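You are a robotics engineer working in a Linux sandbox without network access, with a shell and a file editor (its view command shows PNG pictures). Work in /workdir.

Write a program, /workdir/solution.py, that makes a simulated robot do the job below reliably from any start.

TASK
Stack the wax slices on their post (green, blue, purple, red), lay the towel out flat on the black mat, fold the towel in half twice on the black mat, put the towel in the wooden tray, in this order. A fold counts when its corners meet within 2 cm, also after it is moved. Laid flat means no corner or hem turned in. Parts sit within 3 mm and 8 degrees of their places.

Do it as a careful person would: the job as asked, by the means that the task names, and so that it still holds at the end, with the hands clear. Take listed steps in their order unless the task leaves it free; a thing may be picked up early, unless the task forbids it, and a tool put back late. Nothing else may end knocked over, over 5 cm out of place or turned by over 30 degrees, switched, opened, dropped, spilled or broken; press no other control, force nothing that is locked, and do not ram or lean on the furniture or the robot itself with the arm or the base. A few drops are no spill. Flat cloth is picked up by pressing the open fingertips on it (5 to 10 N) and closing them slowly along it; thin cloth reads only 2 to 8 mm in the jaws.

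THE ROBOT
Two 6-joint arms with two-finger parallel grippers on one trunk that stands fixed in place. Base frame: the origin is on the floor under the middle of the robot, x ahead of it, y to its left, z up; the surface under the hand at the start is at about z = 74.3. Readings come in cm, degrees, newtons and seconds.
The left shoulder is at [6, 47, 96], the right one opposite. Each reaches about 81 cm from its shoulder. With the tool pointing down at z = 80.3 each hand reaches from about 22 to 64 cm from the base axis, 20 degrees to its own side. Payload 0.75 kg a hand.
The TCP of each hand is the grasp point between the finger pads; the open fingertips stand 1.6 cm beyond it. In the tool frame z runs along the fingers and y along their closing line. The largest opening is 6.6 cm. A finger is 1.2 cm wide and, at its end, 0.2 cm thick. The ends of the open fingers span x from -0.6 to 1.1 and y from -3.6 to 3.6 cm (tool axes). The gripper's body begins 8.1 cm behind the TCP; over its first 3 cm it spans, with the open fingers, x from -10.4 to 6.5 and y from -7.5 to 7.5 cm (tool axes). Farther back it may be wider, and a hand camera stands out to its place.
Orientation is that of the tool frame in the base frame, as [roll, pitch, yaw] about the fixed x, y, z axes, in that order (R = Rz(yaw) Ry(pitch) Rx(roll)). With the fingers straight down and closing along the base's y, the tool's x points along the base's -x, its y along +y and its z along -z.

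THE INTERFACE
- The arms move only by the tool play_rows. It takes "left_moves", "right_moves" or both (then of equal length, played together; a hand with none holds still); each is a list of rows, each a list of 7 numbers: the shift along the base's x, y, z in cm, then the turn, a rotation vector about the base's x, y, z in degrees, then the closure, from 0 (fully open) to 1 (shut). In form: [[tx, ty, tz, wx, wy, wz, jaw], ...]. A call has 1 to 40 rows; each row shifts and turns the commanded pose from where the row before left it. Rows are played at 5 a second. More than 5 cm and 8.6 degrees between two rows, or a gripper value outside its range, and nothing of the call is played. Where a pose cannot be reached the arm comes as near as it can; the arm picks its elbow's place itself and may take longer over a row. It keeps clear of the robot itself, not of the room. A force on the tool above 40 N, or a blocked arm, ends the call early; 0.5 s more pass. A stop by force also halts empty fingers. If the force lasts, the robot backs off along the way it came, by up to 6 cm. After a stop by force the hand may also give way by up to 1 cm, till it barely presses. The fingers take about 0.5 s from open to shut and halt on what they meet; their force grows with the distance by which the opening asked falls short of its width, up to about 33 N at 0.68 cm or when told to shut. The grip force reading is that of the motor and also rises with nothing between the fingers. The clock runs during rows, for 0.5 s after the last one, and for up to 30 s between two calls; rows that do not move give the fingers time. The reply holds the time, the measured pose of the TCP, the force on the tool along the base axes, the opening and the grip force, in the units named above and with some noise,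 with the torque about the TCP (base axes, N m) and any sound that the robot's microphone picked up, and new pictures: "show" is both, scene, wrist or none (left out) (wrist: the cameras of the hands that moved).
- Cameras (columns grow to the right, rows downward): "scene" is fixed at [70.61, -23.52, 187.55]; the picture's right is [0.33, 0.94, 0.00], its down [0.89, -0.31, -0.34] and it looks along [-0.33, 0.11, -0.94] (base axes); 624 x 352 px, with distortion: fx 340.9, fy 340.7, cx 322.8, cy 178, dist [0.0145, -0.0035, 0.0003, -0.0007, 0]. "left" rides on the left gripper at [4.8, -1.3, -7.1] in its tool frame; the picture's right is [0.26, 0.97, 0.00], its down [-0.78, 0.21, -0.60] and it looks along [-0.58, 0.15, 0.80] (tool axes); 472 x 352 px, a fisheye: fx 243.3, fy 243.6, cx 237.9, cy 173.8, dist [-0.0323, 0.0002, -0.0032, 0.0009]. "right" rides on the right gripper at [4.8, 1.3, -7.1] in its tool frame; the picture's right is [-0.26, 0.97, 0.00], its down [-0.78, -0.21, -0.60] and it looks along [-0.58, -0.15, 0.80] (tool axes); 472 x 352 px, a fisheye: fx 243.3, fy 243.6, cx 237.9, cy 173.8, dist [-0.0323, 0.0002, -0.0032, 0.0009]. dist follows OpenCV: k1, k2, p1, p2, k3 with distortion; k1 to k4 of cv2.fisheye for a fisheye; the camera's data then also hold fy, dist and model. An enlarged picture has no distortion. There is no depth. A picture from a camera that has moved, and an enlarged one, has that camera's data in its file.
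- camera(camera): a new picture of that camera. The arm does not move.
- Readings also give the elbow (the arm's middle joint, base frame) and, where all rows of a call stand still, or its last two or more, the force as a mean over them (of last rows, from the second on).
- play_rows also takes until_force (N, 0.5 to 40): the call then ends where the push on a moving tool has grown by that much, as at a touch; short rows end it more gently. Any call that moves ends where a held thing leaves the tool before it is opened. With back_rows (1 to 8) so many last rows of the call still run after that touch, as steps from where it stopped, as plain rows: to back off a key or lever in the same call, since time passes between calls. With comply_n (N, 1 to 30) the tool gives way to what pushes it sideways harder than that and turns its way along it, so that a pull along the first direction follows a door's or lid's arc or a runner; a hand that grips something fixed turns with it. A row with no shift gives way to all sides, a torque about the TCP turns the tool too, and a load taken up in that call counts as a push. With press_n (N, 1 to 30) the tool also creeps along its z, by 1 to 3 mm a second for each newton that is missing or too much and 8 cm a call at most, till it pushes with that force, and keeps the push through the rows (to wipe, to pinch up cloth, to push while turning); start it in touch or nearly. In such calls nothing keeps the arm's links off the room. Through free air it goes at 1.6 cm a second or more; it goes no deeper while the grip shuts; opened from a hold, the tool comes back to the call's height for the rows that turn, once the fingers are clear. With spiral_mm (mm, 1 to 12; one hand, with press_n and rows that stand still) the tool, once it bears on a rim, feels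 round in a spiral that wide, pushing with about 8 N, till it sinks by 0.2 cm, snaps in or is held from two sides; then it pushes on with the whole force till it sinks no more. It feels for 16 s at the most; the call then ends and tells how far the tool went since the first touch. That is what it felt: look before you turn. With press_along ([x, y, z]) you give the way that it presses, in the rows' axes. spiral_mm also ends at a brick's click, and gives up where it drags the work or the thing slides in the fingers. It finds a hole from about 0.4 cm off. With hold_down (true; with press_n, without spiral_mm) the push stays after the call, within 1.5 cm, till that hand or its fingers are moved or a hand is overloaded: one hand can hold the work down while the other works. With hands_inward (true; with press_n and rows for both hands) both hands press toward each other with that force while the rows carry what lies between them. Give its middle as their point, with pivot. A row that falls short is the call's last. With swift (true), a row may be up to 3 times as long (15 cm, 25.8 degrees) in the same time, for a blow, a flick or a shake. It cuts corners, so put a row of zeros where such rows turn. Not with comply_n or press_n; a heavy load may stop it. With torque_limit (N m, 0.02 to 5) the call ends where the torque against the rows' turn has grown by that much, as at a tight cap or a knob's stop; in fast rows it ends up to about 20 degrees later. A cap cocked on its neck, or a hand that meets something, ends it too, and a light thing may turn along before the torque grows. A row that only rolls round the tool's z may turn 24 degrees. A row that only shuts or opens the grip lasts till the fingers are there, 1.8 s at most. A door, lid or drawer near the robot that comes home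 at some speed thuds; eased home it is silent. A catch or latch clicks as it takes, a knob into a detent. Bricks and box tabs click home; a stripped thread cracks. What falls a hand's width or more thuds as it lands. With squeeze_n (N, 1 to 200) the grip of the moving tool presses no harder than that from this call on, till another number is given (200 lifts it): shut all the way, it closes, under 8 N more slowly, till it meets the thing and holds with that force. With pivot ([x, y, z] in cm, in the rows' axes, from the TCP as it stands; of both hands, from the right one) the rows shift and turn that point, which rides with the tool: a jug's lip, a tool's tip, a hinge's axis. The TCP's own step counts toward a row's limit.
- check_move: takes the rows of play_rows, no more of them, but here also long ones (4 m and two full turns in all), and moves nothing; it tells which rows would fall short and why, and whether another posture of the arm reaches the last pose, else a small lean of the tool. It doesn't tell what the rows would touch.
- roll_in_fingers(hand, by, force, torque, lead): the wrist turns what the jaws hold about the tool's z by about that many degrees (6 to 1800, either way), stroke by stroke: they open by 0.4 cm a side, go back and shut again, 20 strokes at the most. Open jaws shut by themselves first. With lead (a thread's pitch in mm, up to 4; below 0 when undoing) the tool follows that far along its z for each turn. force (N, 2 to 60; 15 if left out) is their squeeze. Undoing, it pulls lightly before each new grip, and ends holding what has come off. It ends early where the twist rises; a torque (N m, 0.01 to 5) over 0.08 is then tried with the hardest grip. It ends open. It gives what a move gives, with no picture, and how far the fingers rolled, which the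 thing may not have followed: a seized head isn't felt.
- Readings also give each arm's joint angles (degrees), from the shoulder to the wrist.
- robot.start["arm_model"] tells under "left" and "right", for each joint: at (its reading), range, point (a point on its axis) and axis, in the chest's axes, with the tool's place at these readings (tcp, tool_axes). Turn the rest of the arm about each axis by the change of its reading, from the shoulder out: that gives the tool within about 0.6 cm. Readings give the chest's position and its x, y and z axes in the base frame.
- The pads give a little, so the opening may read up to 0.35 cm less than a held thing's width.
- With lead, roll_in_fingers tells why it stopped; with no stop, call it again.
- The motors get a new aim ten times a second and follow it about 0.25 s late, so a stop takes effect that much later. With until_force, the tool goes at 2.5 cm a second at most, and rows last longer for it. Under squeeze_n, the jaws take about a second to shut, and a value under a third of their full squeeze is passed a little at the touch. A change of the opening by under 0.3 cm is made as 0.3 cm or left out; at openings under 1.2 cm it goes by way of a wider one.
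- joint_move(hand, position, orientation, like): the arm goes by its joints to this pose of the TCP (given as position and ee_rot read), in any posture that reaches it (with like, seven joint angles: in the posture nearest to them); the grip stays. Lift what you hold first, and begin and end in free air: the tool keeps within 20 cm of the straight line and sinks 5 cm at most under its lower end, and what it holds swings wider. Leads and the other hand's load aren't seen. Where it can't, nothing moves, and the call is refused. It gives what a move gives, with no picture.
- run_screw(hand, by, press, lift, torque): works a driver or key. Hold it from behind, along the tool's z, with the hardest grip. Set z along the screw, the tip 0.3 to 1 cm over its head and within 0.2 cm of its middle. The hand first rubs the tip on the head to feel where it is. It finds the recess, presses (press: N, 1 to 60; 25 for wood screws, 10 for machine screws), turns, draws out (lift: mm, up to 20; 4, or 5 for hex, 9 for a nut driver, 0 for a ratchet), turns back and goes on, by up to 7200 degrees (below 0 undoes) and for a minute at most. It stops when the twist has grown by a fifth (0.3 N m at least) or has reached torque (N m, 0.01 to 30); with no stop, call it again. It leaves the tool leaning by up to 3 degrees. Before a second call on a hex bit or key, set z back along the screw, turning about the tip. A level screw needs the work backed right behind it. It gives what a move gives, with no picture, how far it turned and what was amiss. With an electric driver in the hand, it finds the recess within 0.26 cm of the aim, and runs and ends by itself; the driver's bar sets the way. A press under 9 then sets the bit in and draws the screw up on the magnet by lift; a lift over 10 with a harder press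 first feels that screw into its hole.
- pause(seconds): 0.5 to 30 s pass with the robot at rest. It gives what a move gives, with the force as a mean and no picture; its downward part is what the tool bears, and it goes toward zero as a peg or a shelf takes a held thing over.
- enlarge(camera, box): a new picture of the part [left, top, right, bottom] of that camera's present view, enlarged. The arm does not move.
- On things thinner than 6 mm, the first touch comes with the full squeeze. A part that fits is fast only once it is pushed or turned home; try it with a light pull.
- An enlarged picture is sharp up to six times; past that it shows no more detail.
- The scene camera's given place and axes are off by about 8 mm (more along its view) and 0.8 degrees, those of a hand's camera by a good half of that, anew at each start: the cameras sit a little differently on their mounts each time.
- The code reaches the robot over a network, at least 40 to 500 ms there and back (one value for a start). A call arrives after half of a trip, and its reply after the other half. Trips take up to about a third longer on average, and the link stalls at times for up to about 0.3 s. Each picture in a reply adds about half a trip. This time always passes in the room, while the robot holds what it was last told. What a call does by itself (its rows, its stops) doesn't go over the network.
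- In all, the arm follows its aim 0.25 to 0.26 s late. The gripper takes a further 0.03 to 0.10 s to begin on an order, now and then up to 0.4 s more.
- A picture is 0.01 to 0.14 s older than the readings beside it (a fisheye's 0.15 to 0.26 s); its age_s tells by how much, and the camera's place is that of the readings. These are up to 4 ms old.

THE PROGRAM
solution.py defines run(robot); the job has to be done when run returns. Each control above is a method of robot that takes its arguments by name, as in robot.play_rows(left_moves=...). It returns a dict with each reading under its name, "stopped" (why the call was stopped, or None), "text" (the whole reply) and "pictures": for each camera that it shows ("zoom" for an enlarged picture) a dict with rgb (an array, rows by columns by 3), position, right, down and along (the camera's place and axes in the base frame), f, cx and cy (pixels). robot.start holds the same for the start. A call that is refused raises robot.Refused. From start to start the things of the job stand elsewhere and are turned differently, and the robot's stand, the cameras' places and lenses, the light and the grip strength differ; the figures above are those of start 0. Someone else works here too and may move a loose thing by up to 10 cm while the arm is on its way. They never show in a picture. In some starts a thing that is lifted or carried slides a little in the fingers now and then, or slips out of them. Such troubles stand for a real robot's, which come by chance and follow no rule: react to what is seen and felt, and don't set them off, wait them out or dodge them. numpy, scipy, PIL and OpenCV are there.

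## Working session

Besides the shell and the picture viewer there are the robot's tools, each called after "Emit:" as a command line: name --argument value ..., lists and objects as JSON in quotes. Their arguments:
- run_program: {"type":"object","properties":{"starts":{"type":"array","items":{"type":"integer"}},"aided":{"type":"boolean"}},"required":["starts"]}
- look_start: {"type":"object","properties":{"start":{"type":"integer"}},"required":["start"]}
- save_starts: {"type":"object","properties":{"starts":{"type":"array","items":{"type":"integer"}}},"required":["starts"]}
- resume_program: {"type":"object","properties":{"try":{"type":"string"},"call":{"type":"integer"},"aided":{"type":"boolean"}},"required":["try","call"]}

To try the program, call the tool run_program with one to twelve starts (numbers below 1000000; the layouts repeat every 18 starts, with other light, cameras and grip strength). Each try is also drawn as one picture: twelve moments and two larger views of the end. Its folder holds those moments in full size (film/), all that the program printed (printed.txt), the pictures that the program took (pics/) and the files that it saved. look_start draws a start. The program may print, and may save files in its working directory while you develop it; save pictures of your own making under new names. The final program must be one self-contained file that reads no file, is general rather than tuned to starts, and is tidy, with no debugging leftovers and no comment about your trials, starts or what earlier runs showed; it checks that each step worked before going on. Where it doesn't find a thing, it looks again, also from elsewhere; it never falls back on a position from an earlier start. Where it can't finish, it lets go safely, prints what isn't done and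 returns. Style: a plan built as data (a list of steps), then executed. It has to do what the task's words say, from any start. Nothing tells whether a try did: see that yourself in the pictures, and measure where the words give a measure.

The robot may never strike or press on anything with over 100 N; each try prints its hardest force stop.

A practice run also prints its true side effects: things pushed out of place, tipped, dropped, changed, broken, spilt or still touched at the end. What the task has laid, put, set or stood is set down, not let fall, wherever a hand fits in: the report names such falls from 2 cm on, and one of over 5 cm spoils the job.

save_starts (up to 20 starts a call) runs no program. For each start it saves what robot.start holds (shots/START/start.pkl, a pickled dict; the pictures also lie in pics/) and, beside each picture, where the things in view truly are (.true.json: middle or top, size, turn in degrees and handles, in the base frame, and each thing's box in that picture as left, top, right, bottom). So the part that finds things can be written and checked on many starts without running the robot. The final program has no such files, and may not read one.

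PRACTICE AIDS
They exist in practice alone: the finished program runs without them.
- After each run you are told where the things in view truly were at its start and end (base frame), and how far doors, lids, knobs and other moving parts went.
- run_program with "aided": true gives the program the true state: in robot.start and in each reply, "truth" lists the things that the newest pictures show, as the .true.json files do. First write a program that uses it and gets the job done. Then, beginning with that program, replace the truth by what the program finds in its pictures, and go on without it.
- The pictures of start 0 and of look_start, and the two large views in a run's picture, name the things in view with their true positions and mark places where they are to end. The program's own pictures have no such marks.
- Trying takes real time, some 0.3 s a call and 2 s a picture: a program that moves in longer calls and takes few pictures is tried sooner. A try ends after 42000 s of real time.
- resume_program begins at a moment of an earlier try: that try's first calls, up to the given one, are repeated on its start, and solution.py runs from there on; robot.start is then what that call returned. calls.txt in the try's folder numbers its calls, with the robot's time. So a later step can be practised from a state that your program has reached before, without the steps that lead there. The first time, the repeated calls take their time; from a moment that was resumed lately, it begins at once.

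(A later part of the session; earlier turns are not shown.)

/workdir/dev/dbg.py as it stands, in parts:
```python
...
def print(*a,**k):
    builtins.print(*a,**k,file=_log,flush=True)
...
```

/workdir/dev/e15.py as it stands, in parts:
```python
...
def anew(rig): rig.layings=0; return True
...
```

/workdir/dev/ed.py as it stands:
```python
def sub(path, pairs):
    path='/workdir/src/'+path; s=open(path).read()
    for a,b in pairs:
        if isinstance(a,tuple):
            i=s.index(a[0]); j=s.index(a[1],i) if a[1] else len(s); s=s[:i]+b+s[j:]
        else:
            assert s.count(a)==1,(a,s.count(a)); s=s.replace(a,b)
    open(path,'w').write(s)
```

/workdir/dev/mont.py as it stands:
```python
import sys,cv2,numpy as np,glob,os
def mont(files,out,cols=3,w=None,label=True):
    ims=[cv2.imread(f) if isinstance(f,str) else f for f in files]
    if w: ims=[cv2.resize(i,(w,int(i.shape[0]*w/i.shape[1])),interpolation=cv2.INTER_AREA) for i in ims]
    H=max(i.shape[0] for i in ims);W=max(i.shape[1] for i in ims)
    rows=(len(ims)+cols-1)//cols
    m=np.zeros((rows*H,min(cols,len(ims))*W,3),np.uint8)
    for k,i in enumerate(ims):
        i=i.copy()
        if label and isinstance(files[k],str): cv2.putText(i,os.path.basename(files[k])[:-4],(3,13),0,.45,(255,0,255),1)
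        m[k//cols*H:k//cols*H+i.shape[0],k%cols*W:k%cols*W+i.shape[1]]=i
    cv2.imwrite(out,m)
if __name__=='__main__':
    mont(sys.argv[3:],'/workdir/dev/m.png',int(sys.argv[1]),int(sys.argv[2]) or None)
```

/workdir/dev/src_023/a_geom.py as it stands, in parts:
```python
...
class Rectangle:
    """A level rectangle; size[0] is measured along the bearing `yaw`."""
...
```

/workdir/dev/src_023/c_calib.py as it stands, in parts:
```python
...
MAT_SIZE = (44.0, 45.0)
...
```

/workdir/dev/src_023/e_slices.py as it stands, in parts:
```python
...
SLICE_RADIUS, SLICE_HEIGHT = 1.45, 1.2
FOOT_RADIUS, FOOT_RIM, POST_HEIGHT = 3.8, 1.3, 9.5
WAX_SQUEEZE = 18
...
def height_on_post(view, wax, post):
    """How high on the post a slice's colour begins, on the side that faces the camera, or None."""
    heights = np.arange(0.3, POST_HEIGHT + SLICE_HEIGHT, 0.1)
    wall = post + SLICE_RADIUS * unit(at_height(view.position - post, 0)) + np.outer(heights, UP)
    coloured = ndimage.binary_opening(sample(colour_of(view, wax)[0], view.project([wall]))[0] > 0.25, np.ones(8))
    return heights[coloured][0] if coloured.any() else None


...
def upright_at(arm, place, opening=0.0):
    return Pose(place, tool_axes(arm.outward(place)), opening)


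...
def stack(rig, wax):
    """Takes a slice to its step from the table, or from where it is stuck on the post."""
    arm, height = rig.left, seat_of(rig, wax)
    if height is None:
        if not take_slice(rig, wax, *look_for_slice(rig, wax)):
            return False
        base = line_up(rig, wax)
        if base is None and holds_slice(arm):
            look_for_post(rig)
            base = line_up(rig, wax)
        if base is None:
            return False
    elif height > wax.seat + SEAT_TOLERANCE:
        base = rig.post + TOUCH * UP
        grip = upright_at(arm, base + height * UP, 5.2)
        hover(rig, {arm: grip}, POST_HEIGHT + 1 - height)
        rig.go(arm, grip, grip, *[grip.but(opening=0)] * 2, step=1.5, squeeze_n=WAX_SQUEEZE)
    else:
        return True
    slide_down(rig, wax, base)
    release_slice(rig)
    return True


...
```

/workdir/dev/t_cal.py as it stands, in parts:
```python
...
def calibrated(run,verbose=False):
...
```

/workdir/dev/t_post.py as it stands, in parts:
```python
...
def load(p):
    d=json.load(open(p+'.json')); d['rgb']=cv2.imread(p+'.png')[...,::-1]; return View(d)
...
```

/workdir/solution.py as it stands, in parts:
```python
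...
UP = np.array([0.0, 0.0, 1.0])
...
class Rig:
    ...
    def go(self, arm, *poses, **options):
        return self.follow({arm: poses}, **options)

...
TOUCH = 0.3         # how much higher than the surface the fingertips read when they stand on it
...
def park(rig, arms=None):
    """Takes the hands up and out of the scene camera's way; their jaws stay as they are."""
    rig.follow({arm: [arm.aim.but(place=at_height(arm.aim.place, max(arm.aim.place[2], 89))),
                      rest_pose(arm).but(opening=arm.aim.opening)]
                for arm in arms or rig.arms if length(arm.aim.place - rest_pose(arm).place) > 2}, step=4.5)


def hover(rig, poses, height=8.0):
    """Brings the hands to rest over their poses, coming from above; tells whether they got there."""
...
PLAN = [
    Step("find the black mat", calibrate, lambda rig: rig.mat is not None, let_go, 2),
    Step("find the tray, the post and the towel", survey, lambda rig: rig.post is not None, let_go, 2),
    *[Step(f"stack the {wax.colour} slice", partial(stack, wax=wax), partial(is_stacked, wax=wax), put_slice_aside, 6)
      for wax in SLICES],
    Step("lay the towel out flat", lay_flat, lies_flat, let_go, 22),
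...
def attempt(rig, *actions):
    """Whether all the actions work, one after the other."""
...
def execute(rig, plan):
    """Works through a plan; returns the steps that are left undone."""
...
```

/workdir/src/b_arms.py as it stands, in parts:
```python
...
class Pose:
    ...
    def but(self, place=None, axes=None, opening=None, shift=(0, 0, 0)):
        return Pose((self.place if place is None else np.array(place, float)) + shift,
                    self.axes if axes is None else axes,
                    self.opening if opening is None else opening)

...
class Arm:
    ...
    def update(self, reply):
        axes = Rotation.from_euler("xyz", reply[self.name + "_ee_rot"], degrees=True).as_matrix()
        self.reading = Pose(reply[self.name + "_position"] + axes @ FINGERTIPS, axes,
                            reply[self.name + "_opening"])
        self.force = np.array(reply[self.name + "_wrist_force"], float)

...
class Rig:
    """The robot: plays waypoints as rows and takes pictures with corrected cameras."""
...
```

```bash
cd /workdir; cat src/a_geom.py src/d_outline.py src/d_tips.py
```

```text
import copy
import itertools
import math
import re
from collections import namedtuple
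from functools import partial

import cv2
import numpy as np
from scipy import ndimage
from scipy.optimize import least_squares
from scipy.spatial.transform import Rotation

UP = np.array([0.0, 0.0, 1.0])


# ---------------------------------------------------------------- geometry

def unit(v):
    v = np.asarray(v, float)
    return v / max(np.linalg.norm(v), 1e-9)


def length(v):
    return float(np.linalg.norm(v))


def at_height(p, z):
    return np.array([p[0], p[1], z], float)


def heading(degrees):
    return np.array([math.cos(math.radians(degrees)), math.sin(math.radians(degrees))])


def bearing(v):
    return math.degrees(math.atan2(v[1], v[0]))


def wrap(degrees, period=360.0):
    return (degrees + period / 2) % period - period / 2


def turn(vector):
    """Rotation matrix of a rotation vector in degrees."""
    return Rotation.from_rotvec(np.asarray(vector, float), degrees=True).as_matrix()


def turn_vector(matrix):
    return Rotation.from_matrix(matrix).as_rotvec(degrees=True)


class View:
    """A picture with its camera; axes holds right, down and along as columns."""

    def __init__(self, picture):
        self.rgb = np.asarray(picture["rgb"], np.uint8)
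        self.position = np.array(picture["position"], float)
        axes = np.column_stack([picture["right"], picture["down"], picture["along"]])
        self.axes = Rotation.from_matrix(axes).as_matrix()
        self.focal = np.array([picture["f"], picture.get("fy", picture["f"])], float)
        self.centre = np.array([picture["cx"], picture["cy"]], float)
        self.model = picture.get("model")
        self.dist = np.array(picture.get("dist", []), float)

    def project(self, points):
        """Pixels of base-frame points."""
        p = (np.asarray(points, float) - self.position) @ self.axes
        if self.model == "fisheye":
            r = np.maximum(np.hypot(p[..., 0], p[..., 1]), 1e-9)
            t = np.arctan2(r, p[..., 2])
            bent = t * (1 + sum(k * t ** (2 * i + 2) for i, k in enumerate(self.dist)))
            xy = p[..., :2] * (bent / r)[..., None]
        else:
            xy = p[..., :2] / np.maximum(p[..., 2:], 1e-3)
            if self.dist.size:
                k1, k2, p1, p2, k3 = self.dist
                x, y = np.moveaxis(np.clip(xy, -1.6, 1.6), -1, 0)
                s = x * x + y * y
                gain = 1 + s * (k1 + s * (k2 + s * k3))
                xy = np.stack([x * gain + 2 * p1 * x * y + p2 * (s + 2 * x * x),
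                               y * gain + p1 * (s + 2 * y * y) + 2 * p2 * x * y], -1)
        return xy * self.focal + self.centre

    def rays(self, pixels):
        """Unit directions in the base frame through pixels."""
        pixels = np.asarray(pixels, float)
        xy = ((pixels - self.centre) / self.focal).reshape(-1, 2)
        if self.model == "fisheye":
            bent = np.maximum(np.hypot(*xy.T), 1e-9)
            t = bent.copy()
            for _ in range(8):
                t = bent / (1 + sum(k * t ** (2 * i + 2) for i, k in enumerate(self.dist)))
            d = np.column_stack([xy * (np.sin(t) / bent)[:, None], np.cos(t)])
        else:
            if self.dist.size:
                xy = cv2.undistortPoints(xy[:, None], np.eye(3), self.dist)[:, 0]
            d = np.column_stack([xy, np.ones(len(xy))])
            d /= np.linalg.norm(d, axis=1, keepdims=True)
        return (d @ self.axes.T).reshape(pixels.shape[:-1] + (3,))

    def on_level(self, pixels, z):
        """Where the rays through pixels meet the level plane at height z."""
        d = self.rays(pixels)
        return self.position + d * ((z - self.position[2]) / np.minimum(d[..., 2:], -1e-3))

    def moved(self, change):
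        """The same picture with its camera shifted (cm) and turned (degrees) by change[:3], change[3:]."""
        view = copy.copy(self)
        view.position, view.axes = self.position + change[:3], turn(change[3:]) @ self.axes
        return view


def sample(image, pixels):
    """Image values at a two-dimensional array of pixels; zero outside the image."""
    return cv2.remap(image, np.asarray(pixels, np.float32), None, cv2.INTER_LINEAR)


class TopView:
    """A picture redrawn on a level plane: rows run along the base's x, columns along its y."""

    def __init__(self, view, low, high, z, cell):
        self.low, self.z, self.cell = np.array(low[:2], float), z, cell
        x, y = np.meshgrid(np.arange(low[0], high[0], cell), np.arange(low[1], high[1], cell), indexing="ij")
        self.xy = np.stack([x, y], -1)
        self.pixels = view.project(np.stack([x, y, np.full_like(x, z)], -1))
        self.rgb = sample(view.rgb, self.pixels)
        self.seen = sample(np.ones(view.rgb.shape[:2], np.float32), self.pixels) > 0.99


class Rectangle:
    """A level rectangle; size[0] is measured along the bearing `yaw`."""

    def __init__(self, middle, size, yaw):
        self.middle, self.size, self.yaw = np.array(middle[:2], float), np.array(size, float), yaw
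        self.axes = np.array([heading(yaw), heading(yaw + 90)])
        self.corners = self.point(np.array([[-1, -1], [1, -1], [1, 1], [-1, 1]]) * self.size / 2)

    def point(self, local):
        return self.middle + np.asarray(local, float) @ self.axes

    def local(self, points):
        return (np.asarray(points, float)[..., :2] - self.middle) @ self.axes.T

    def outside(self, points):
        """How far points lie outside the rectangle; below zero inside."""
        return (np.abs(self.local(points)) - self.size / 2).max(-1)

    def border(self, z):
        """Points along the rectangle's sides at a height."""
        return np.array([at_height(a + part * (b - a), z) for a, b in zip(self.corners, np.roll(self.corners, 1, 0))
                         for part in np.arange(12) / 12])


def box_round(point, radius, height=0.0):
    """The corners of an upright box that stands on a point."""
    return [point + corner for corner in itertools.product((-radius, radius), (-radius, radius), (0, height))]


def circle_round(point, radius):
    return np.array([point + at_height(radius * heading(angle), 0) for angle in range(0, 360, 30)])


# ---------------------------------------------------------------- seeing the towel and the tray

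TOWEL_LENGTH, TOWEL_WIDTH = 36.0, 28.0
CLOTH_TOP, HEAP_TOP, TUB_RIM = MAT_TOP + 0.4, MAT_TOP + 2.2, TABLE_TOP + 5
TRAY_FLOOR, TRAY_RIM, TRAY_SIZE = 74.5, 76.4, (25.2, 21.2)


def yellowness(rgb):
    """About 0.5 on the towel, 0.3 on wood and 0 on what is grey."""
    red, green, blue = cv2.split(cv2.GaussianBlur(rgb.astype(np.float32), (0, 0), 0.8))
    return (np.minimum(red, green) - blue) / (np.maximum(red, green) + 4)


def largest_outline(top, mask, side=4.8):
    """The outline, as base x and y, of the largest patch of a top view's mask, or None."""
    mask = cv2.morphologyEx(np.uint8(mask), cv2.MORPH_OPEN, np.ones((3, 3), np.uint8))
    contours, _ = cv2.findContours(mask, cv2.RETR_EXTERNAL, cv2.CHAIN_APPROX_NONE)
    contour = max(contours, key=cv2.contourArea, default=None)
    if contour is None or cv2.contourArea(contour) * top.cell ** 2 < 15:
        return None
    return Outline(top.low + top.cell * contour[:, 0, ::-1], side)


def fit_line(points):
    """Middle, direction and scatter of points along a line."""
    middle = points.mean(0)
    _, spread, (along, _) = np.linalg.svd(points - middle, full_matrices=False)
    return middle, along * math.copysign(1, along @ (points[-1] - points[0])), spread[1] / len(points) ** 0.5


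class Corner:
    """A tip of an outline; neatness is near 1 where it is sharp and square, with straight sides."""

    def __init__(self, sides):
        self.place = sides[0][0]
        lines = [fit_line(side[4:]) for side in sides]
        self.edges = [along for _, along, _ in lines]
        self.inward = unit(sum(self.edges))
        self.angle = math.degrees(math.acos(np.clip(self.edges[0] @ self.edges[1], -1, 1)))
        self.neatness, self.square = 0.0, False
        if 50 < self.angle < 130:
            reach = np.linalg.solve(np.column_stack(self.edges) * [1, -1], lines[1][0] - lines[0][0])
            meeting = lines[0][0] + reach[0] * self.edges[0]
            blunt = np.linalg.norm(np.vstack(sides) - meeting, axis=1).min()
            self.neatness = math.exp(-((self.angle - 87) / 18) ** 2 - (blunt / 0.9) ** 2
                                     - (max(scatter for _, _, scatter in lines) / 0.22) ** 2)
            self.square = blunt < 0.9 and abs(self.angle - 88) < 22
            if blunt < 0.6:
                self.place = meeting


class Outline:
    """A closed outline on a level plane, with its tips and the smallest rectangle round it."""

    STEP = 0.15

    def __init__(self, points, side):
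        points = ndimage.gaussian_filter1d(points, 1.0, axis=0, mode="wrap")
        run = np.r_[0, np.cumsum(np.linalg.norm(np.diff(points, axis=0), axis=1))]
        self.points = np.column_stack([np.interp(np.arange(0, run[-1], self.STEP), run, c) for c in points.T])
        self.area = cv2.contourArea(np.float32(self.points))
        middle, size, yaw = cv2.minAreaRect(np.float32(self.points))
        self.box = Rectangle(middle, sorted(size)[::-1], wrap(yaw + 90 * (size[1] > size[0]), 180))
        ahead, behind = (np.roll(self.points, n, 0) - self.points for n in (-14, 14))
        bend = wrap(np.degrees(np.arctan2(*ahead.T) - np.arctan2(*-behind.T)))
        bend *= np.sign(bend.sum())
        tips = np.flatnonzero((bend > 30) & (bend == ndimage.maximum_filter1d(bend, 31, mode="wrap")))
        steps = np.arange(round(side / self.STEP))
        self.corners = [Corner([self.points.take(i + way * steps, 0, mode="wrap") for way in (-1, 1)]) for i in tips]

    def depth(self, point):
        """How far a point lies inside the outline."""
        return cv2.pointPolygonTest(np.float32(self.points), tuple(map(float, point)), True)

    def corner_like(self, tip, inward, within):
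        """The place of the nearest corner to `tip` that points the same way, or None."""
        places = [c.place for c in self.corners if length(c.place - tip) < within and c.inward @ inward > 0.75]
        return min(places, key=lambda place: length(place - tip), default=None)

    def edge_like(self, spot, inward, within):
        """Where a line through `spot` enters the outline, or None if that is not near the spot."""
        along, across = ((self.points - spot) @ [[inward[0], -inward[1]], [inward[1], inward[0]]]).T
        depths = along[(np.abs(across) < 0.6) & (np.abs(along) < within)]
        return spot + np.percentile(depths, 25) * inward if depths.size else None


def towel_in(view, low, high, z, cell=0.15, side=4.8):
    top = TopView(view, low, high, z, cell)
    return largest_outline(top, (sample(yellowness(view.rgb), top.pixels) > 0.385) & (top.rgb[..., 0] > 70), side)


def find_tray(view, area):
    """The rim of the tray whose middle is within a rectangle, or None; parts of it may be hidden."""
    cell = 0.3
    top = TopView(view, area.corners.min(0) - 18, area.corners.max(0) + 18, TRAY_RIM, cell)
    shade, light = sample(yellowness(view.rgb), top.pixels), brightness(top.rgb)
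    wood = np.float32((shade > 0.22) & (light > 60) & ~ndimage.binary_dilation(shade > 0.385, iterations=2))
    table = np.float32((shade < 0.15) & (light > 0.75 * np.percentile(light, 90)))
    grid = np.stack(np.meshgrid(*[np.arange(-64, 65) * cell] * 2, indexing="ij"), -1)
    best, tray = 0.1, None
    for size, yaw in itertools.product((TRAY_SIZE, TRAY_SIZE[::-1]), np.arange(-45, 45, 1.5)):
        away = Rectangle((0, 0), size, yaw).outside(grid)
        inner, outer = (np.float32(band / band.sum()) for band in ((-2 < away) & (away <= 0), (0 < away) & (away < 2)))
        score = (cv2.filter2D(wood - table, -1, inner) - cv2.filter2D(wood, -1, outer)) * (area.outside(top.xy) < 0)
        if score.max() > best:
            best, tray = score.max(), Rectangle(top.xy.reshape(-1, 2)[score.argmax()], size, yaw)
    return tray


# ---------------------------------------------------------------- measuring how well corners meet

GAP_ALLOWED = 2.0
PEEPS = ((11, 0), (6.5, -2.5), (6.5, 2.5), (2.5, 4), (2.5, -4), (-1, 0))    # steps of the camera, in the tool frame


def wedge_scores(top, inward):
    """For each cell, how clearly two edges start there that have lit cloth between them."""
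    shade = np.log(np.maximum(top.rgb @ np.float32([0.5, 0.5, -0.8]), 0) + 12)
    slope = np.stack([ndimage.gaussian_filter(shade, 1.0, order) for order in ((1, 0), (0, 1))], -1)
    steep = np.linalg.norm(slope, axis=-1) + 1e-6
    crest = np.minimum(steep / ndimage.maximum_filter(steep, 3) / 0.9, 1) ** 2
    on_cloth = ndimage.maximum_filter(yellowness(top.rgb), 5) > 0.36
    weight = steep ** 2 / (steep ** 2 + 0.025 ** 2) * crest * on_cloth * ndimage.minimum_filter(top.seen, 9)
    reach = round(0.5 / top.cell)

    def edge(angle, side):
        along, inside = (heading(bearing(inward) + side * (angle - back)) for back in (0, 90))
        ray = np.zeros((2 * reach + 1,) * 2, np.float32)
        np.add.at(ray, tuple(np.round(reach + np.outer(along, np.linspace(2, reach, 40))).astype(int)), 1 / 40)
        fitting = np.float32(weight * np.maximum(slope @ inside / steep, 0) ** 12)
        return cv2.filter2D(fitting, -1, ray - 0.5 * ray[::-1, ::-1])

    left, right = ({angle: edge(angle, side) for angle in range(-10, 111, 8)} for side in (1, -1))
    return np.max([np.minimum(left[a], right[b]) for a in left for b in right if 40 < a + b < 135], 0)


def rays_to_wedges(view, spot, inward):
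    """The camera's place, and directions and scores of all that looks like a layer's corner near a spot."""
    top = TopView(view, spot - 4.5, spot + 4.5, CLOTH_TOP + 0.6, 0.04)
    scores = wedge_scores(top, inward)
    peaks = (scores >= min(0.35, scores.max())) & (scores == ndimage.maximum_filter(scores, 9))
    best = np.argsort(-scores[peaks])[:16]
    return view.position, view.rays(top.pixels[peaks][best]), scores[peaks][best]


def crossings(sightings, expected):
    """Where rays from several pictures meet, from low to high; more places than expected must be very clear."""
    places = []
    for (p, first, _), (q, second, _) in itertools.combinations(sightings, 2):
        for a, b in itertools.product(first, second):
            s, t = np.linalg.lstsq(np.column_stack([a, -b]), q - p, rcond=None)[0]
            places.append((p + s * a + q + t * b) / 2)
    places = np.reshape([place for place in places if MAT_TOP - 1.8 < place[2] < MAT_TOP + 5.7], (-1, 3))
    votes = [scores * np.exp(-(np.linalg.norm(np.cross((places - p)[:, None], rays), axis=-1) / 0.17) ** 2)
             for p, rays, scores in sightings]
    found = []
    while (support := sum(vote.max(1) for vote in votes)).max(initial=0) > (1.3 if len(found) < expected else 3.5):
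        best = support.argmax()
        if all(length((places[best] - place)[:2]) > 0.25 for place in found):
            found.append(places[best])
        for vote in votes:
            vote[:, vote[best].argmax()] *= vote[best].max() < 0.1
    return [place[:2] for place in sorted(found, key=lambda place: place[2])]


class Bunch:
    """Corners of the towel that lie on one another: their places, and the outline and its tip there."""

    def __init__(self, view, spot, inward, layers):
        self.outline = towel_in(view, spot - 13, spot + 13, CLOTH_TOP + 0.3, 0.1)
        if self.outline is None:
            raise Failure("the corners of the towel are not to be seen")
        self.inward, self.tip = inward, min(self.outline.points, key=lambda point: point @ inward)
        self.layers, self.seen, self.covered = layers, [self.tip], []

    @property
    def places(self):
        return self.seen + self.covered

    @property
    def unseen(self):
        return max(self.layers - len(self.seen), 0)

    @property
    def middle(self):
        return (np.min(self.places, 0) + np.max(self.places, 0)) / 2

    @property
    def gap(self):
        return max(length(a - b) for a in self.places for b in self.places)

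    @property
    def offset(self):
        """From the lowest corner to the highest."""
        return self.seen[-1] - (self.covered + self.seen)[0]

    @property
    def meets(self):
        """Whether the corners meet, with a margin that grows with the number of those not seen."""
        return self.unseen <= self.layers / 2 and self.gap + 0.05 * self.layers + 0.06 * self.unseen ** 2 < GAP_ALLOWED

    def add_covered(self, earlier):
        """Adds those of the corners seen earlier that now lie hidden under the others."""
        def distance(place):
            return min(length(place - seen) for seen in self.seen)

        hidden = [place for place in earlier if (place - self.tip) @ self.inward > 0 and distance(place) > 0.6]
        self.covered = sorted(hidden, key=distance, reverse=True)[:self.unseen]


def look_at_corners(rig, spots, layers):
    """For each arm and its (spot, inward), the bunch of corners there, from close pictures taken at several places."""
    def go_over(shift):
        rig.follow({arm: [pose.but(shift=pose.axes[:, :2] @ shift)] * 3 for arm, pose in poses.items()}, step=4.5)

    def over(arm, spot, inward):
        return arm.viewing(at_height(spot + inward, CLOTH_TOP), 22, bearing(inward) - arm.outward(spot))

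    poses = {arm: over(arm, *spots[arm]) for arm in spots}
    go_over((3, 0))
    bunches = {arm: Bunch(rig.look(arm), *spots[arm], layers) for arm in spots}
    poses = {arm: over(arm, bunch.tip, bunch.inward) for arm, bunch in bunches.items()}
    sightings = {arm: [] for arm in spots}
    for peep in PEEPS:
        go_over(peep)
        for arm, bunch in bunches.items():
            spot = bunch.tip + bunch.inward
            view = rig.look(arm, at=box_round(at_height(spot, CLOTH_TOP), 3, 1.5))
            sightings[arm].append(rays_to_wedges(view, spot, bunch.inward))
    for arm, bunch in bunches.items():
        bunch.seen = crossings(sightings[arm], layers) or bunch.seen
        print("BUNCH", arm.name, bunch.tip, bunch.inward, np.round(bunch.places, 2).tolist())
    park(rig, list(spots))
    return bunches
```

```bash
cd /workdir/dev; cat mkresume.py | cut -c1-200; echo ------; cat t_cal.py; echo -----; cat final.py; echo ----; cat build.sh; cat ../src/c_calib.py
```

```text
# mkresume.py RUN CALL -> dev/resume.py
from lib import *
import re,base64,zlib
run,call=sys.argv[1],int(sys.argv[2]); run='/workdir/runs/'+run
if os.path.exists(run+'/state.pkl'):
    with open(run+'/state.pkl','rb') as f:
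        start=pickle.load(f); state=None
        while True:
            try: s=pickle.load(f)
            except Exception: break
            if s['call']<=call: state=s
else:
    start=pickle.load(open(f"/workdir/shots/{run.split('start')[-1]}/start.pkl",'rb'))
    for p in start['pictures'].values(): p['rgb']=np.zeros_like(p['rgb'])
    log=open(run+'/log.txt').read(); M=records(run,'move'); calls=[int(c) for c in re.findall(r'#(\d+) t=',log)]
    num=lambda s:np.array([float(x) for x in re.findall(r'-?\d+\.\d*',s)])
    ce=[np.median(num(b).reshape(-1,3),0) for b in re.findall(r'camera errors (\[\[.*?\]\])',log,re.S)]
    m=num(re.search(r'^mat .*',log,re.M)[0])
    state=dict(scene_error=m[5:11],mat=(m[2:4],m[4]),arms={})
    for i,a in enumerate(('left','right')):
        r=[r for r,c in zip(M,calls) if c<=call and r['arm']==a][-1]
        state['arms'][a]=dict(joint_errors=m[11+6*i:17+6*i],camera_error=ce[i],command=r['cmds'][-1])
def plain(o):
    if isinstance(o,np.ndarray): return ('nd',o.shape) if o.size>5000 else ('na',o.tolist())
    if isinstance(o,dict): return {k:plain(v) for k,v in o.items()}
    if isinstance(o,(list,tuple)): return [plain(v) for v in o]
    return o.item() if isinstance(o,np.generic) else o
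start.pop('truth',None)
open('/workdir/dev/resume.py','w').write(f'''
_START={plain(start)!r}
_STATE={plain(state)!r}
def _un(o):
    if isinstance(o,tuple): return np.zeros(o[1],np.uint8) if o[0]=='nd' else np.array(o[1])
    if isinstance(o,dict): return {{k:_un(v) for k,v in o.items()}}
    return [_un(v) for v in o] if isinstance(o,list) else o
def resumed(robot):
    now=robot.start; robot=Spy(robot); robot.start=_un(_START); robot.calls={call}; rig=Rig(robot); s=_un(_STATE)
    rig.scene_error=s['scene_error']
    for a in rig.arms:
        a.__dict__.update(s['arms'][a.name]); a.command=Pose(**a.command); a.update(now)
    rig.mat=Rectangle(s['mat'][0],MAT_SIZE,s['mat'][1]); rig.extra=s.get('extra')
    return rig
''')
------
from lib import *
import json,types
def pic(f):
    d=json.load(open(f[:-4]+'.json')); d['rgb']=cv2.imread(f)[...,::-1].copy(); return d
def pics(run): return sorted(glob.glob(run+'/pics/*.png'),key=lambda f:int(os.path.basename(f).split('_')[0]))
def calibrated(run,verbose=False):
    n=int(run.split('start')[-1]); start=pickle.load(open(f'/workdir/shots/{n}/start.pkl','rb')); P=iter(pics(run)[3:])
    robot=types.SimpleNamespace(start=start,camera=lambda camera:dict(pictures={camera:pic(next(P))}))
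    rig=Rig(robot); rig.follow=lambda *a,**k:None
    import lib
    fj=lib.fit_joint_errors
    def fit(mat,s):
        m=fj(mat,s)
        if verbose:
            for a,r,seen in s:
                x=np.r_[m.middle-mat.middle,0,0,0,m.yaw-mat.yaw]; lever=seen.place-at_height(mat.middle,0)
                e=seen.change_from(r)+x+np.r_[np.cross(np.radians(x[3:]),lever),0,0,0]
                print('  ',a.name,e,'res',e-a.jacobian(r)@a.joint_errors)
        return m
    lib.fit_joint_errors=fit; ok=calibrate(rig); lib.fit_joint_errors=fj
    print(n,ok,'mat',rig.mat.middle,round(rig.mat.yaw,1),*[f'\n {a.name} cam {a.camera_error} joints {a.joint_errors}' for a in rig.arms]); return rig
if __name__=='__main__':
    for r in sys.argv[1:]: calibrated('/workdir/runs/022_start'+r,True)
-----
import glob,re
s=''.join(open(f).read() for f in sorted(glob.glob('/workdir/src/*.py')))
s=re.sub(r'^ *(if towel:|for pinch in pinches:)\n *print\("[A-Z]+\??",.*\n','',s,flags=re.M)
s=re.sub(r'^ *print\("[A-Z]+\??",.*\n','',s,flags=re.M)
s=s.replace('        self.reply = reply\n','')
s=re.sub(r'^ *self\.force = .*\n','',s,flags=re.M)
doc='''"""Stacks the wax slices on their post, lays the towel flat, folds it twice and puts it in the tray.

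The job is the list of steps PLAN at the end of the file. Each step has a check by sight, and the plan goes
back as far as it has to when a check fails. Lengths are in centimetres and angles in degrees, in the base frame.
"""

'''
open('/workdir/solution.py','w').write(doc+s)
----
#!/bin/bash
cd /workdir; cat src/*.py dev/dbg.py dev/keys.py "$@" > solution.py; python3 -m py_compile solution.py; date


# ---------------------------------------------------------------- the mat and the calibration on it

MAT_TOP = 74.3
TABLE_TOP = 74.0
MAT_SIZE = (44.0, 45.0)
TOUCH = 0.3         # how much higher than the surface the fingertips read when they stand on it
FINGER_APEXES = np.array([[0.5, -3.35, 0.0], [0.5, 3.35, 0.0]])     # from FINGERTIPS, jaws open


class Failure(Exception):
    """A step cannot be finished."""


def brightness(rgb):
    return rgb.astype(np.float32).mean(-1)


def find_mat(view):
    """The dark rectangle of the mat's size that has bright table along all its edges, or None."""
    cell, band = 0.5, 1.5
    top = TopView(view, (0, -70), (110, 70), MAT_TOP, cell)
    shade = np.log(brightness(top.rgb) + 10)
    grid = np.stack(np.meshgrid(*[np.arange(-70, 71) * cell] * 2, indexing="ij"), -1)
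    best, mat = 0.25, None
    for yaw in range(-42, 45, 3):
        shape = Rectangle((0, 0), MAT_SIZE, yaw)
        away, local = shape.outside(grid), shape.local(grid) / MAT_SIZE
        contrasts = []
        for normal in ([1, 0], [-1, 0], [0, 1], [0, -1]):
            edge = (local @ normal >= np.abs(local).max(-1)) & (np.abs(away) < band)
            outer, inner = edge & (away > 0), edge & (away <= 0)
            kernel = np.float32(outer / outer.sum() - inner / inner.sum())
            contrasts.append(np.minimum(cv2.filter2D(shade, -1, kernel), 0.8))
        score = (np.mean(contrasts, 0) + np.sort(contrasts, 0)[1]) / 2
        if score.max() > best:
            best, mat = score.max(), Rectangle(top.xy.reshape(-1, 2)[score.argmax()], MAT_SIZE, yaw)
    return mat


def align_with_mat(view, mat, reaches, doubt):
    """The change of a camera's pose that lays the mat's edges onto its picture, or None."""
    grey = brightness(view.rgb)
    spots = np.linspace(0.03, 0.97, 60)[:, None]
    ends = list(zip(mat.corners, np.roll(mat.corners, -1, 0)))
    points = np.array([at_height(p, MAT_TOP) for a, b in ends for p in a + spots * (b - a)])
    along = np.repeat([at_height(unit(b - a), 0) for a, b in ends], len(spots), 0)
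    inside = [[at_height(mat.point((x, y)), MAT_TOP) for x in range(-15, 16, 2)] for y in range(-15, 16, 2)]
    black = max(np.percentile(sample(grey, view.project(inside)), 75), 5)
    change = np.zeros(6)
    for reach in reaches:
        now = view.moved(change)
        pixels = now.project(points)
        normal = (now.project(points + 0.1 * along) - pixels)[:, ::-1] * [-1, 1]
        normal /= np.maximum(np.linalg.norm(normal, axis=1, keepdims=True), 1e-9)
        steps = np.arange(-reach, reach + 0.1, 0.25)

        def shade(offset):
            return sample(grey, pixels[:, None] + (steps + offset)[:, None] * normal[:, None]) / black

        is_edge = (np.abs(shade(-2.5) - 1) < 0.35) & (np.abs(shade(-6) - 1) < 0.35) & (shade(2.5) > 1.45)
        rise = (shade(0.75) - shade(-0.75)) * is_edge
        good = rise.max(1) > 0.15
        found = (pixels + steps[rise.argmax(1), None] * normal)[good]

        def misfit(x):
            return np.r_[((view.moved(x).project(points[good]) - found) * normal[good]).sum(1),
                         0.4 * x / np.repeat(doubt, 3)]

        change = least_squares(misfit, change, loss="cauchy", f_scale=max(reach / 10, 0.4)).x
    fitting = np.flatnonzero(good)[np.abs(misfit(change)[:-6]) < 0.7]
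    return change if np.sort(np.bincount(fitting // len(spots), minlength=4))[1] >= 12 else None


def camera_error_from_fingers(view, pose):
    """How far a hand's camera sits off its given place, from the open fingertips seen against the mat."""
    apexes = pose.place + FINGER_APEXES @ pose.axes.T
    grey = cv2.GaussianBlur(brightness(view.rgb), (0, 0), 0.8)
    window = np.stack(np.meshgrid(np.arange(-48, 48, 0.25), np.arange(-55, 55, 0.25)), -1)
    found = []
    for pixel, inward in zip(view.project(apexes), (1, -1)):
        patch = sample(grey, pixel + window)
        blobs, _ = ndimage.label(patch < 0.72 * np.percentile(patch[:200], 40))
        finger = (pixel + window)[blobs == np.bincount(blobs.ravel(), minlength=2)[1:].argmax() + 1]
        if not finger.size:
            return None
        ahead = finger @ [0.25 * inward, -1]
        found.append(finger[ahead >= ahead.max() - 0.5].mean(0) - [0.9 * inward, 1])
    fit = least_squares(lambda x: (view.project(apexes - pose.axes @ x) - found).ravel(), np.zeros(3))
    return fit.x if np.abs(fit.fun).max() < 3 and length(fit.x) < 3 else None


def fit_joint_errors(mat, sightings):
    """Sets the arms' joint errors from (arm, reading, pose seen) triples; returns the mat as they see it."""
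    arms = list(dict.fromkeys(arm for arm, _, _ in sightings))

    def misfit(x):
        shift, spin, errors = at_height(x, 0), x[2] * UP, x[3:].reshape(-1, 6)
        rows = [x[:3] / [1.5, 1.5, 0.7], (errors / [1.0, 0.7, 1.0, 3.0, 2.0, 2.5]).ravel()]
        for arm, reading, seen in sightings:
            lever = seen.place - at_height(mat.middle, 0)
            error = seen.change_from(reading) + np.r_[shift + np.cross(np.radians(spin), lever), spin]
            rows.append((arm.jacobian(reading) @ errors[arms.index(arm)] - error) / np.repeat([0.3, 0.6], 3))
        return np.concatenate(rows)

    x = least_squares(misfit, np.zeros(3 + 6 * len(arms)), loss="soft_l1", f_scale=2.0).x
    for arm, errors in zip(arms, x[3:].reshape(-1, 6)):
        arm.joint_errors = errors
    return Rectangle(mat.middle + x[:2], MAT_SIZE, mat.yaw + x[2])


def rest_pose(arm):
    """Beside the table's near edge, out of the scene camera's way."""
    return arm.reaching(arm.shoulder + ([23, 14, 4] if arm.side > 0 else [21, 5, 2]), FULL_OPENING)


def park(rig, arms=None):
    """Takes the hands up and out of the scene camera's way; their jaws stay as they are."""
    rig.follow({arm: [arm.aim.but(place=at_height(arm.aim.place, max(arm.aim.place[2], 89))),
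                      rest_pose(arm).but(opening=arm.aim.opening)]
                for arm in arms or rig.arms if length(arm.aim.place - rest_pose(arm).place) > 2}, step=4.5)


def hover(rig, poses, height=8.0):
    """Brings the hands to rest over their poses, coming from above; tells whether they got there."""
    stopped = rig.follow({arm: [pose.backed(height).but(shift=lift * UP) for lift in (5, 0, 0)]
                          for arm, pose in poses.items()}, step=4.5)
    for arm in poses:
        arm.take_up_lag()
    return not stopped


def calibrate(rig):
    """Finds the mat, and on it the errors of the cameras and the joints."""
    rig.follow({arm: [rest_pose(arm)] for arm in rig.arms})
    scene = rig.look()
    mat = find_mat(scene)
    if mat is None:
        raise Failure("the black mat is not to be seen")
    sightings = []
    for arm in rig.arms:
        out = heading(arm.outward(mat.middle))
        shots = []
        for back, height, lean, swing in ((12, 25, 0, 0), (9, 20, 20, 15), (17, 15, 0, -10), (19, 24, 0, 10)):
            place = at_height(mat.middle - back * out, MAT_TOP + height)
            paths = {other: [rest_pose(other)] for other in rig.arms}
            paths[arm] = [arm.reaching(place, FULL_OPENING, bearing(out) + swing, lean)]
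            rig.follow({a: [p[0].but(shift=2 * UP), p[0], p[0], p[0]] for a, p in paths.items()})
            shots.append((rig.look(arm), arm.reading))
        errors = [e for e in (camera_error_from_fingers(*shot) for shot in shots) if e is not None]
        if errors:
            arm.camera_error = np.median(errors, 0)
        for view, reading in shots:
            view = arm.camera_at(view, reading)
            change = align_with_mat(view, mat, (40, 25, 12, 5, 3), (1.5, 6.0))
            if change is not None:
                view = view.moved(change)
                seen = arm.reading_at(view)
                sightings.append((arm, reading, seen.but(shift=-seen.axes @ arm.camera_error)))
    rig.mat = fit_joint_errors(mat, sightings)
    change = align_with_mat(scene, rig.mat, (12, 5, 3), (0.7, 0.5))
    if change is not None:
        rig.scene_error = change
    return len({arm for arm, _, _ in sightings}) == 2
```

```bash
cd /workdir/runs; ls | tail -30; ls 029_start138; tail -45 029_start138/calls.txt | cut -c1-200; tail -30 029_start138/printed.txt
```

```text
022_start114
022_start115
022_start116
022_start117
022_start118
022_start119
027_start120
027_start121
027_start122
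027_start123
027_start124
027_start125
027_start126
027_start127
027_start128
027_start129
027_start130
027_start131
029_start132
029_start133
029_start134
029_start135
029_start136
029_start137
029_start138
029_start139
029_start140
029_start141
029_start142
029_start143
calls.txt
film
film.png
pics
printed.txt
solution.py
98 133.7 s enlarge
99 136.3 s play_rows
100 139.4 s play_rows
101 139.5 s enlarge
102 141.0 s play_rows
103 141.2 s enlarge
104 143.3 s play_rows
105 145.0 s play_rows
106 149.5 s play_rows
107 151.4 s play_rows
108 153.1 s play_rows
109 155.2 s play_rows
110 156.7 s play_rows
111 156.9 s enlarge
112 158.3 s play_rows
113 158.5 s enlarge
114 161.4 s play_rows
115 161.5 s enlarge
116 165.9 s play_rows
117 166.1 s camera
118 168.5 s play_rows
119 168.7 s enlarge
120 171.5 s play_rows
121 171.7 s enlarge
122 176.0 s play_rows
123 176.2 s camera
124 178.6 s play_rows
125 178.8 s enlarge
126 181.6 s play_rows
127 181.8 s enlarge
128 186.1 s play_rows
129 186.3 s camera
130 188.7 s play_rows
131 188.9 s enlarge
132 191.8 s play_rows
133 192.0 s enlarge
134 197.1 s play_rows
135 197.2 s camera
136 200.4 s play_rows
137 200.6 s enlarge
138 203.5 s play_rows
139 203.7 s enlarge
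140 208.0 s play_rows
141 208.2 s camera
142 212.2 s play_rows
Done: find the black mat
Done: find the tray, the post and the towel
Not yet: stack the green slice
Done: stack the green slice
Done: stack the blue slice
Not yet: stack the purple slice
Not yet: stack the purple slice
Not yet: stack the purple slice
Not yet: stack the purple slice
Not yet: stack the purple slice
Not yet: stack the purple slice
Not done: stack the purple slice, stack the red slice, lay the towel out flat, fold the towel once, fold the towel again, put the towel in the tray
```

```bash
cd /workdir/dev; cat > mkres2.py <<'E'
# mkres2.py RUN -> dev/res.py  (harness for resume_program)
from t_cal import *
run='/workdir/runs/'+sys.argv[1]
rig=calibrated(run)
start=pickle.load(open(f"/workdir/shots/{run.split('start')[-1]}/start.pkl",'rb'))
start.pop('truth',None)
def plain(o):
    if isinstance(o,np.ndarray): return ('nd',o.shape) if o.size>5000 else ('na',o.tolist())
    if isinstance(o,dict): return {k:plain(v) for k,v in o.items()}
    if isinstance(o,(list,tuple)): return [plain(v) for v in o]
    return o.item() if isinstance(o,np.generic) else o
state=dict(scene_error=rig.scene_error,mat=(rig.mat.middle,rig.mat.yaw),arms={a.name:dict(joint_errors=a.joint_errors,camera_error=a.camera_error) for a in rig.arms})
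open('/workdir/dev/res.py','w').write(f'''
_START={plain(start)!r}
_STATE={plain(state)!r}
def _un(o):
    if isinstance(o,tuple): return np.zeros(o[1],np.uint8) if o[0]=='nd' else np.array(o[1])
    if isinstance(o,dict): return {{k:_un(v) for k,v in o.items()}}
    return [_un(v) for v in o] if isinstance(o,list) else o
class _Proxy:
    def __init__(s,robot): s.r=robot; s.start=_un(_START)
    def __getattr__(s,k): return getattr(s.r,k)
def resumed(robot,openings=(6.6,6.6)):
    now=robot.start; rig=Rig(_Proxy(robot)); s=_un(_STATE)
    rig.scene_error=s['scene_error']
    if 'left_position' not in now: now=robot.pause(seconds=0.5)
    for a,o in zip(rig.arms,openings):
        a.__dict__.update(s['arms'][a.name]); a.update(now); a.command=a.reading.but(opening=o)
    rig.mat=Rectangle(s['mat'][0],MAT_SIZE,s['mat'][1])
    np.set_printoptions(precision=2,suppress=True,linewidth=200)
    return rig
''')
E
cat lib.py | head -30; python3 -W ignore mkres2.py 029_start138; ls ../runs/029_start138/pics/*.png | tail -25
```

```text
import glob,pickle,sys,os
for _f in sorted(glob.glob('/workdir/src/*.py')): exec(compile(open(_f).read(),_f,'exec'))
from mont import mont
np.set_printoptions(precision=2,suppress=True,linewidth=170)
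def records(run,kind):
    out=[]
    with open(run+'/rec.pkl','rb') as f:
        while True:
            try: r=pickle.load(f)
            except Exception: break
            if r['kind']!=kind: continue
            if kind=='view':
                v=View.__new__(View); v.__dict__=r['view']; v.rgb=np.ascontiguousarray(cv2.imdecode(v.rgb,1)[...,::-1]); r['view']=v
                if r['pose']: r['pose']=Pose(**r['pose'])
            out.append(r)
    return out
def runs(n): return sorted(glob.glob(f'/workdir/runs/{int(n):03d}_*'),key=lambda s:int(''.join(c for c in s.split('start')[-1].split('_')[0] if c.isdigit()) or 0))
def tag(img,text):
    img=np.ascontiguousarray(img[...,::-1]); cv2.putText(img,text,(3,20),0,.7,(255,0,255),2); return img
def rig_of(run):
    import types,re
    with open(run+'/state.pkl','rb') as f:
        start=pickle.load(f)
        while True:
            try: s=pickle.load(f)
            except Exception: break
    rig=Rig(types.SimpleNamespace(start=start)); rig.scene_error=s['scene_error']; rig.tub_rim=np.array([[200.,200,79]])
    for a in rig.arms: a.__dict__.update(s['arms'][a.name]); a.command=Pose(**a.command)
    rig.mat=Rectangle(s['mat'][0],MAT_SIZE,s['mat'][1])
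    m=re.search(r'^TRAY .*',open(run+'/log.txt').read(),re.M)
138 True mat [48.79  0.02] 0.1 
 left cam [ 0.22 -0.12 -0.11] joints [ 0.41 -0.26  0.11 -0.4   0.05 -2.21] 
 right cam [-0.14 -0.36  0.3 ] joints [-0.61 -0.25 -0.15  1.46 -0.19  1.41]
../runs/029_start138/pics/103_zoom.png
../runs/029_start138/pics/105_zoom.png
../runs/029_start138/pics/108_zoom.png
../runs/029_start138/pics/110_left.png
../runs/029_start138/pics/112_zoom.png
../runs/029_start138/pics/114_zoom.png
../runs/029_start138/pics/117_zoom.png
../runs/029_start138/pics/120_zoom.png
../runs/029_start138/pics/123_zoom.png
../runs/029_start138/pics/132_zoom.png
../runs/029_start138/pics/135_zoom.png
../runs/029_start138/pics/137_zoom.png
../runs/029_start138/pics/139_left.png
../runs/029_start138/pics/142_zoom.png
../runs/029_start138/pics/144_zoom.png
../runs/029_start138/pics/146_left.png
../runs/029_start138/pics/149_zoom.png
../runs/029_start138/pics/151_zoom.png
../runs/029_start138/pics/153_left.png
../runs/029_start138/pics/156_zoom.png
../runs/029_start138/pics/158_zoom.png
../runs/029_start138/pics/160_left.png
../runs/029_start138/pics/163_zoom.png
../runs/029_start138/pics/165_zoom.png
../runs/029_start138/pics/167_left.png
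```

```bash
cd /workdir/dev; P=../runs/029_start138/pics; ls $P/*.png | sed -n 60,75p; python3 mont.py 4 380 $P/120_zoom.png $P/123_zoom.png $P/132_zoom.png $P/135_zoom.png $P/137_zoom.png $P/139_left.png $P/142_zoom.png $P/163_zoom.png
```

```text
../runs/029_start138/pics/156_zoom.png
../runs/029_start138/pics/158_zoom.png
../runs/029_start138/pics/160_left.png
../runs/029_start138/pics/163_zoom.png
../runs/029_start138/pics/165_zoom.png
../runs/029_start138/pics/167_left.png
```

View /workdir/dev/m.png

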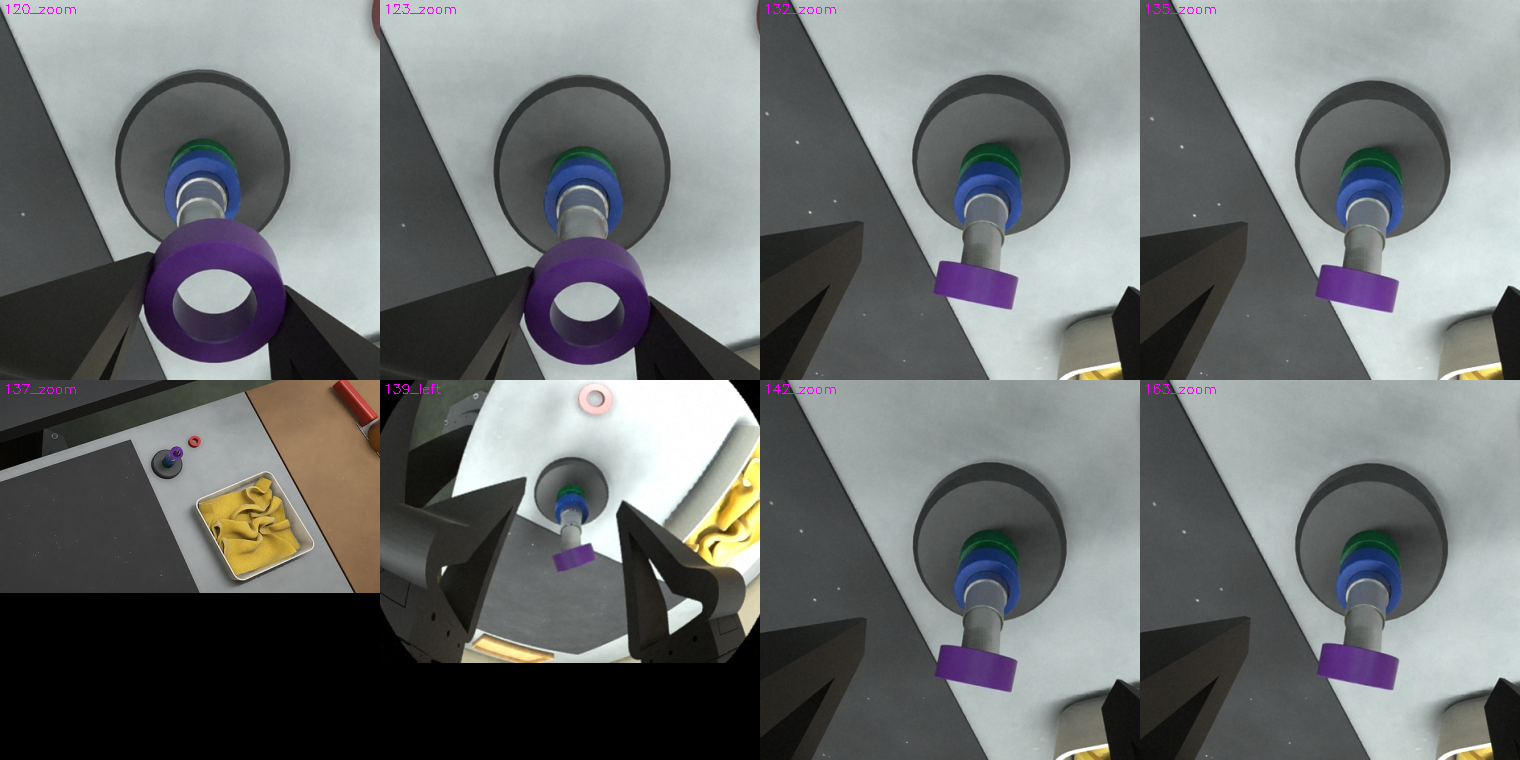

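```bash
cd /workdir/dev; cp -r ../src src_024; python3 - <<'E'
from ed import sub
sub('e_slices.py',[
("np.arange(0.3, POST_HEIGHT + SLICE_HEIGHT, 0.1)","np.arange(0.3, POST_HEIGHT + 3.5, 0.1)"),
('''    """Takes a slice to its step from the table, or from where it is stuck on the post."""
''','''    """Takes a slice to its step from the table, or from where it is stuck on the post.

    One that hangs cocked on the post's tip is only gripped, to be put aside and taken anew.
    """
'''),
('''        base = rig.post + TOUCH * UP
        grip = upright_at(arm, base + height * UP, 5.2)
        hover(rig, {arm: grip}, POST_HEIGHT + 1 - height)
        rig.go(arm, grip, grip, *[grip.but(opening=0)] * 2, step=1.5, squeeze_n=WAX_SQUEEZE)
''','''        base, level = rig.post + TOUCH * UP, min(height, POST_HEIGHT - 1.2)
        grip = upright_at(arm, base + level * UP, 5.2)
        hover(rig, {arm: grip}, POST_HEIGHT + 2 - level)
        rig.go(arm, grip, grip, *[grip.but(opening=0)] * 2, step=1.5, squeeze_n=WAX_SQUEEZE)
        if level < height:
            return False
'''),
])
E
cat > x1.py <<'E'

def run(robot):
    rig = resumed(robot)
    attempt(rig, survey)
    print(execute(rig, PLAN[4:6]))
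    park(rig)
E
cd /workdir; cat src/*.py dev/res.py dev/x1.py > solution.py; python3 -m py_compile solution.py
```

```text
(no output)
```

Emit:
resume_program --try "029_start138" --call 142

```text
start 138: the program ran to its end; ended at 293 s after 57 calls; force stops 0; side effects: none; picture: runs/031_start138/film.png
truly, at the start (base frame, cm): stepped ring post middle [36.3, 28.0, 78.7], turned -175.0 degrees; wax ring slice middle [27.2, 33.0, 74.6], turned -53.0 degrees; wax ring slice middle [35.0, 47.9, 74.6], turned 92.0 degrees; wax ring slice middle [39.7, 42.5, 74.6], turned 22.0 degrees; wax ring slice middle [32.7, 37.5, 74.6], turned -105.0 degrees; towel middle [57.5, 39.6, 76.0], its own corners [[49.4, 48.9, 78.3], [50.0, 32.2, 79.6], [66.9, 30.7, 78.2], [66.2, 49.6, 74.7]], 37% lying open; black mat top [48.5, 0.0, 74.3], turned -90.0 degrees; wooden tray top [49.8, -36.2, 74.5], turned -94.0 degrees; washing tub middle [57.7, 39.6, 76.5], turned -86.0 degrees
truly, at the end (base frame, cm): stepped ring post middle [35.7, 28.6, 78.7], turned -176.0 degrees; wax ring slice middle [35.7, 28.7, 76.1], turned 72.0 degrees; wax ring slice middle [35.7, 28.7, 77.9], turned 58.0 degrees; wax ring slice middle [35.7, 28.7, 79.7], turned -18.0 degrees; wax ring slice middle [35.7, 28.6, 81.5], turned -147.0 degrees; towel middle [57.5, 39.6, 76.0], its own corners [[49.4, 48.9, 78.3], [50.0, 32.2, 79.6], [66.9, 30.7, 78.2], [66.2, 49.6, 74.7]], 37% lying open; black mat top [48.5, 0.0, 74.3], turned -90.0 degrees; wooden tray top [49.8, -36.2, 74.5], turned -94.0 degrees; wooden tray middle [49.8, -36.2, 75.2], turned -94.0 degrees; red tape gun middle [44.9, 83.5, 76.9], turned 10.0 degrees; washing tub middle [57.7, 39.6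, 76.5], turned -86.0 degrees
TRAY [ 50.19 -36.28] [25.2 21.2] -3.0
SEAT purple [36.28 28.28 73.98] 10.600000000000005
Not yet: stack the purple slice
SEAT purple [35.83 28.57 73.94] None
PRE purple 2.4 [33.68 16.26 74.45] [33.8  16.19 76.73]
PRE purple 1.0 [33.69 16.24 74.36] [33.61 16.2  75.16]
PRE purple 0 [33.7  16.23 74.39] [33.58 16.28 74.48]
SEE purple [35.85 27.97 86.74] [35.82 28.62 73.82] [ 0.03 -0.65 12.92]
SEE purple [35.81 28.79 85.09] [35.86 28.61 73.82] [-0.05  0.19 11.26]
DOWN purple 9.1 [0.09 0.17 9.1 ]
DOWN purple 6.9 [0.08 0.01 7.02]
DOWN purple 4.9 [0.06 0.06 5.23]
SEAT purple [35.92 28.64 73.98] 5.400000000000001
Done: stack the purple slice
SEAT red [35.76 28.72 74.21] None
PRE red 2.4 [32.89 37.59 73.97] [32.61 37.73 76.8 ]
PRE red 1.0 [32.82 37.64 73.87] [32.42 37.64 75.12]
PRE red 0 [32.94 37.59 73.93] [32.84 37.5  74.17]
SEE red [36.06 29.1  87.05] [36.   28.69 73.83] [ 0.06  0.41 13.22]
SEE red [36.52 28.51 84.85] [35.98 28.64 73.82] [ 0.54 -0.12 11.02]
SEE red [35.9  28.49 84.33] [35.98 28.61 73.83] [-0.08 -0.12 10.5 ]
DOWN red 8.3 [-0.03  0.06  8.41]
DOWN red 6.7 [-0.06  0.01  7.07]
SEAT red [35.75 28.72 74.16] 7.3000000000000025
Done: stack the red slice
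[]
```

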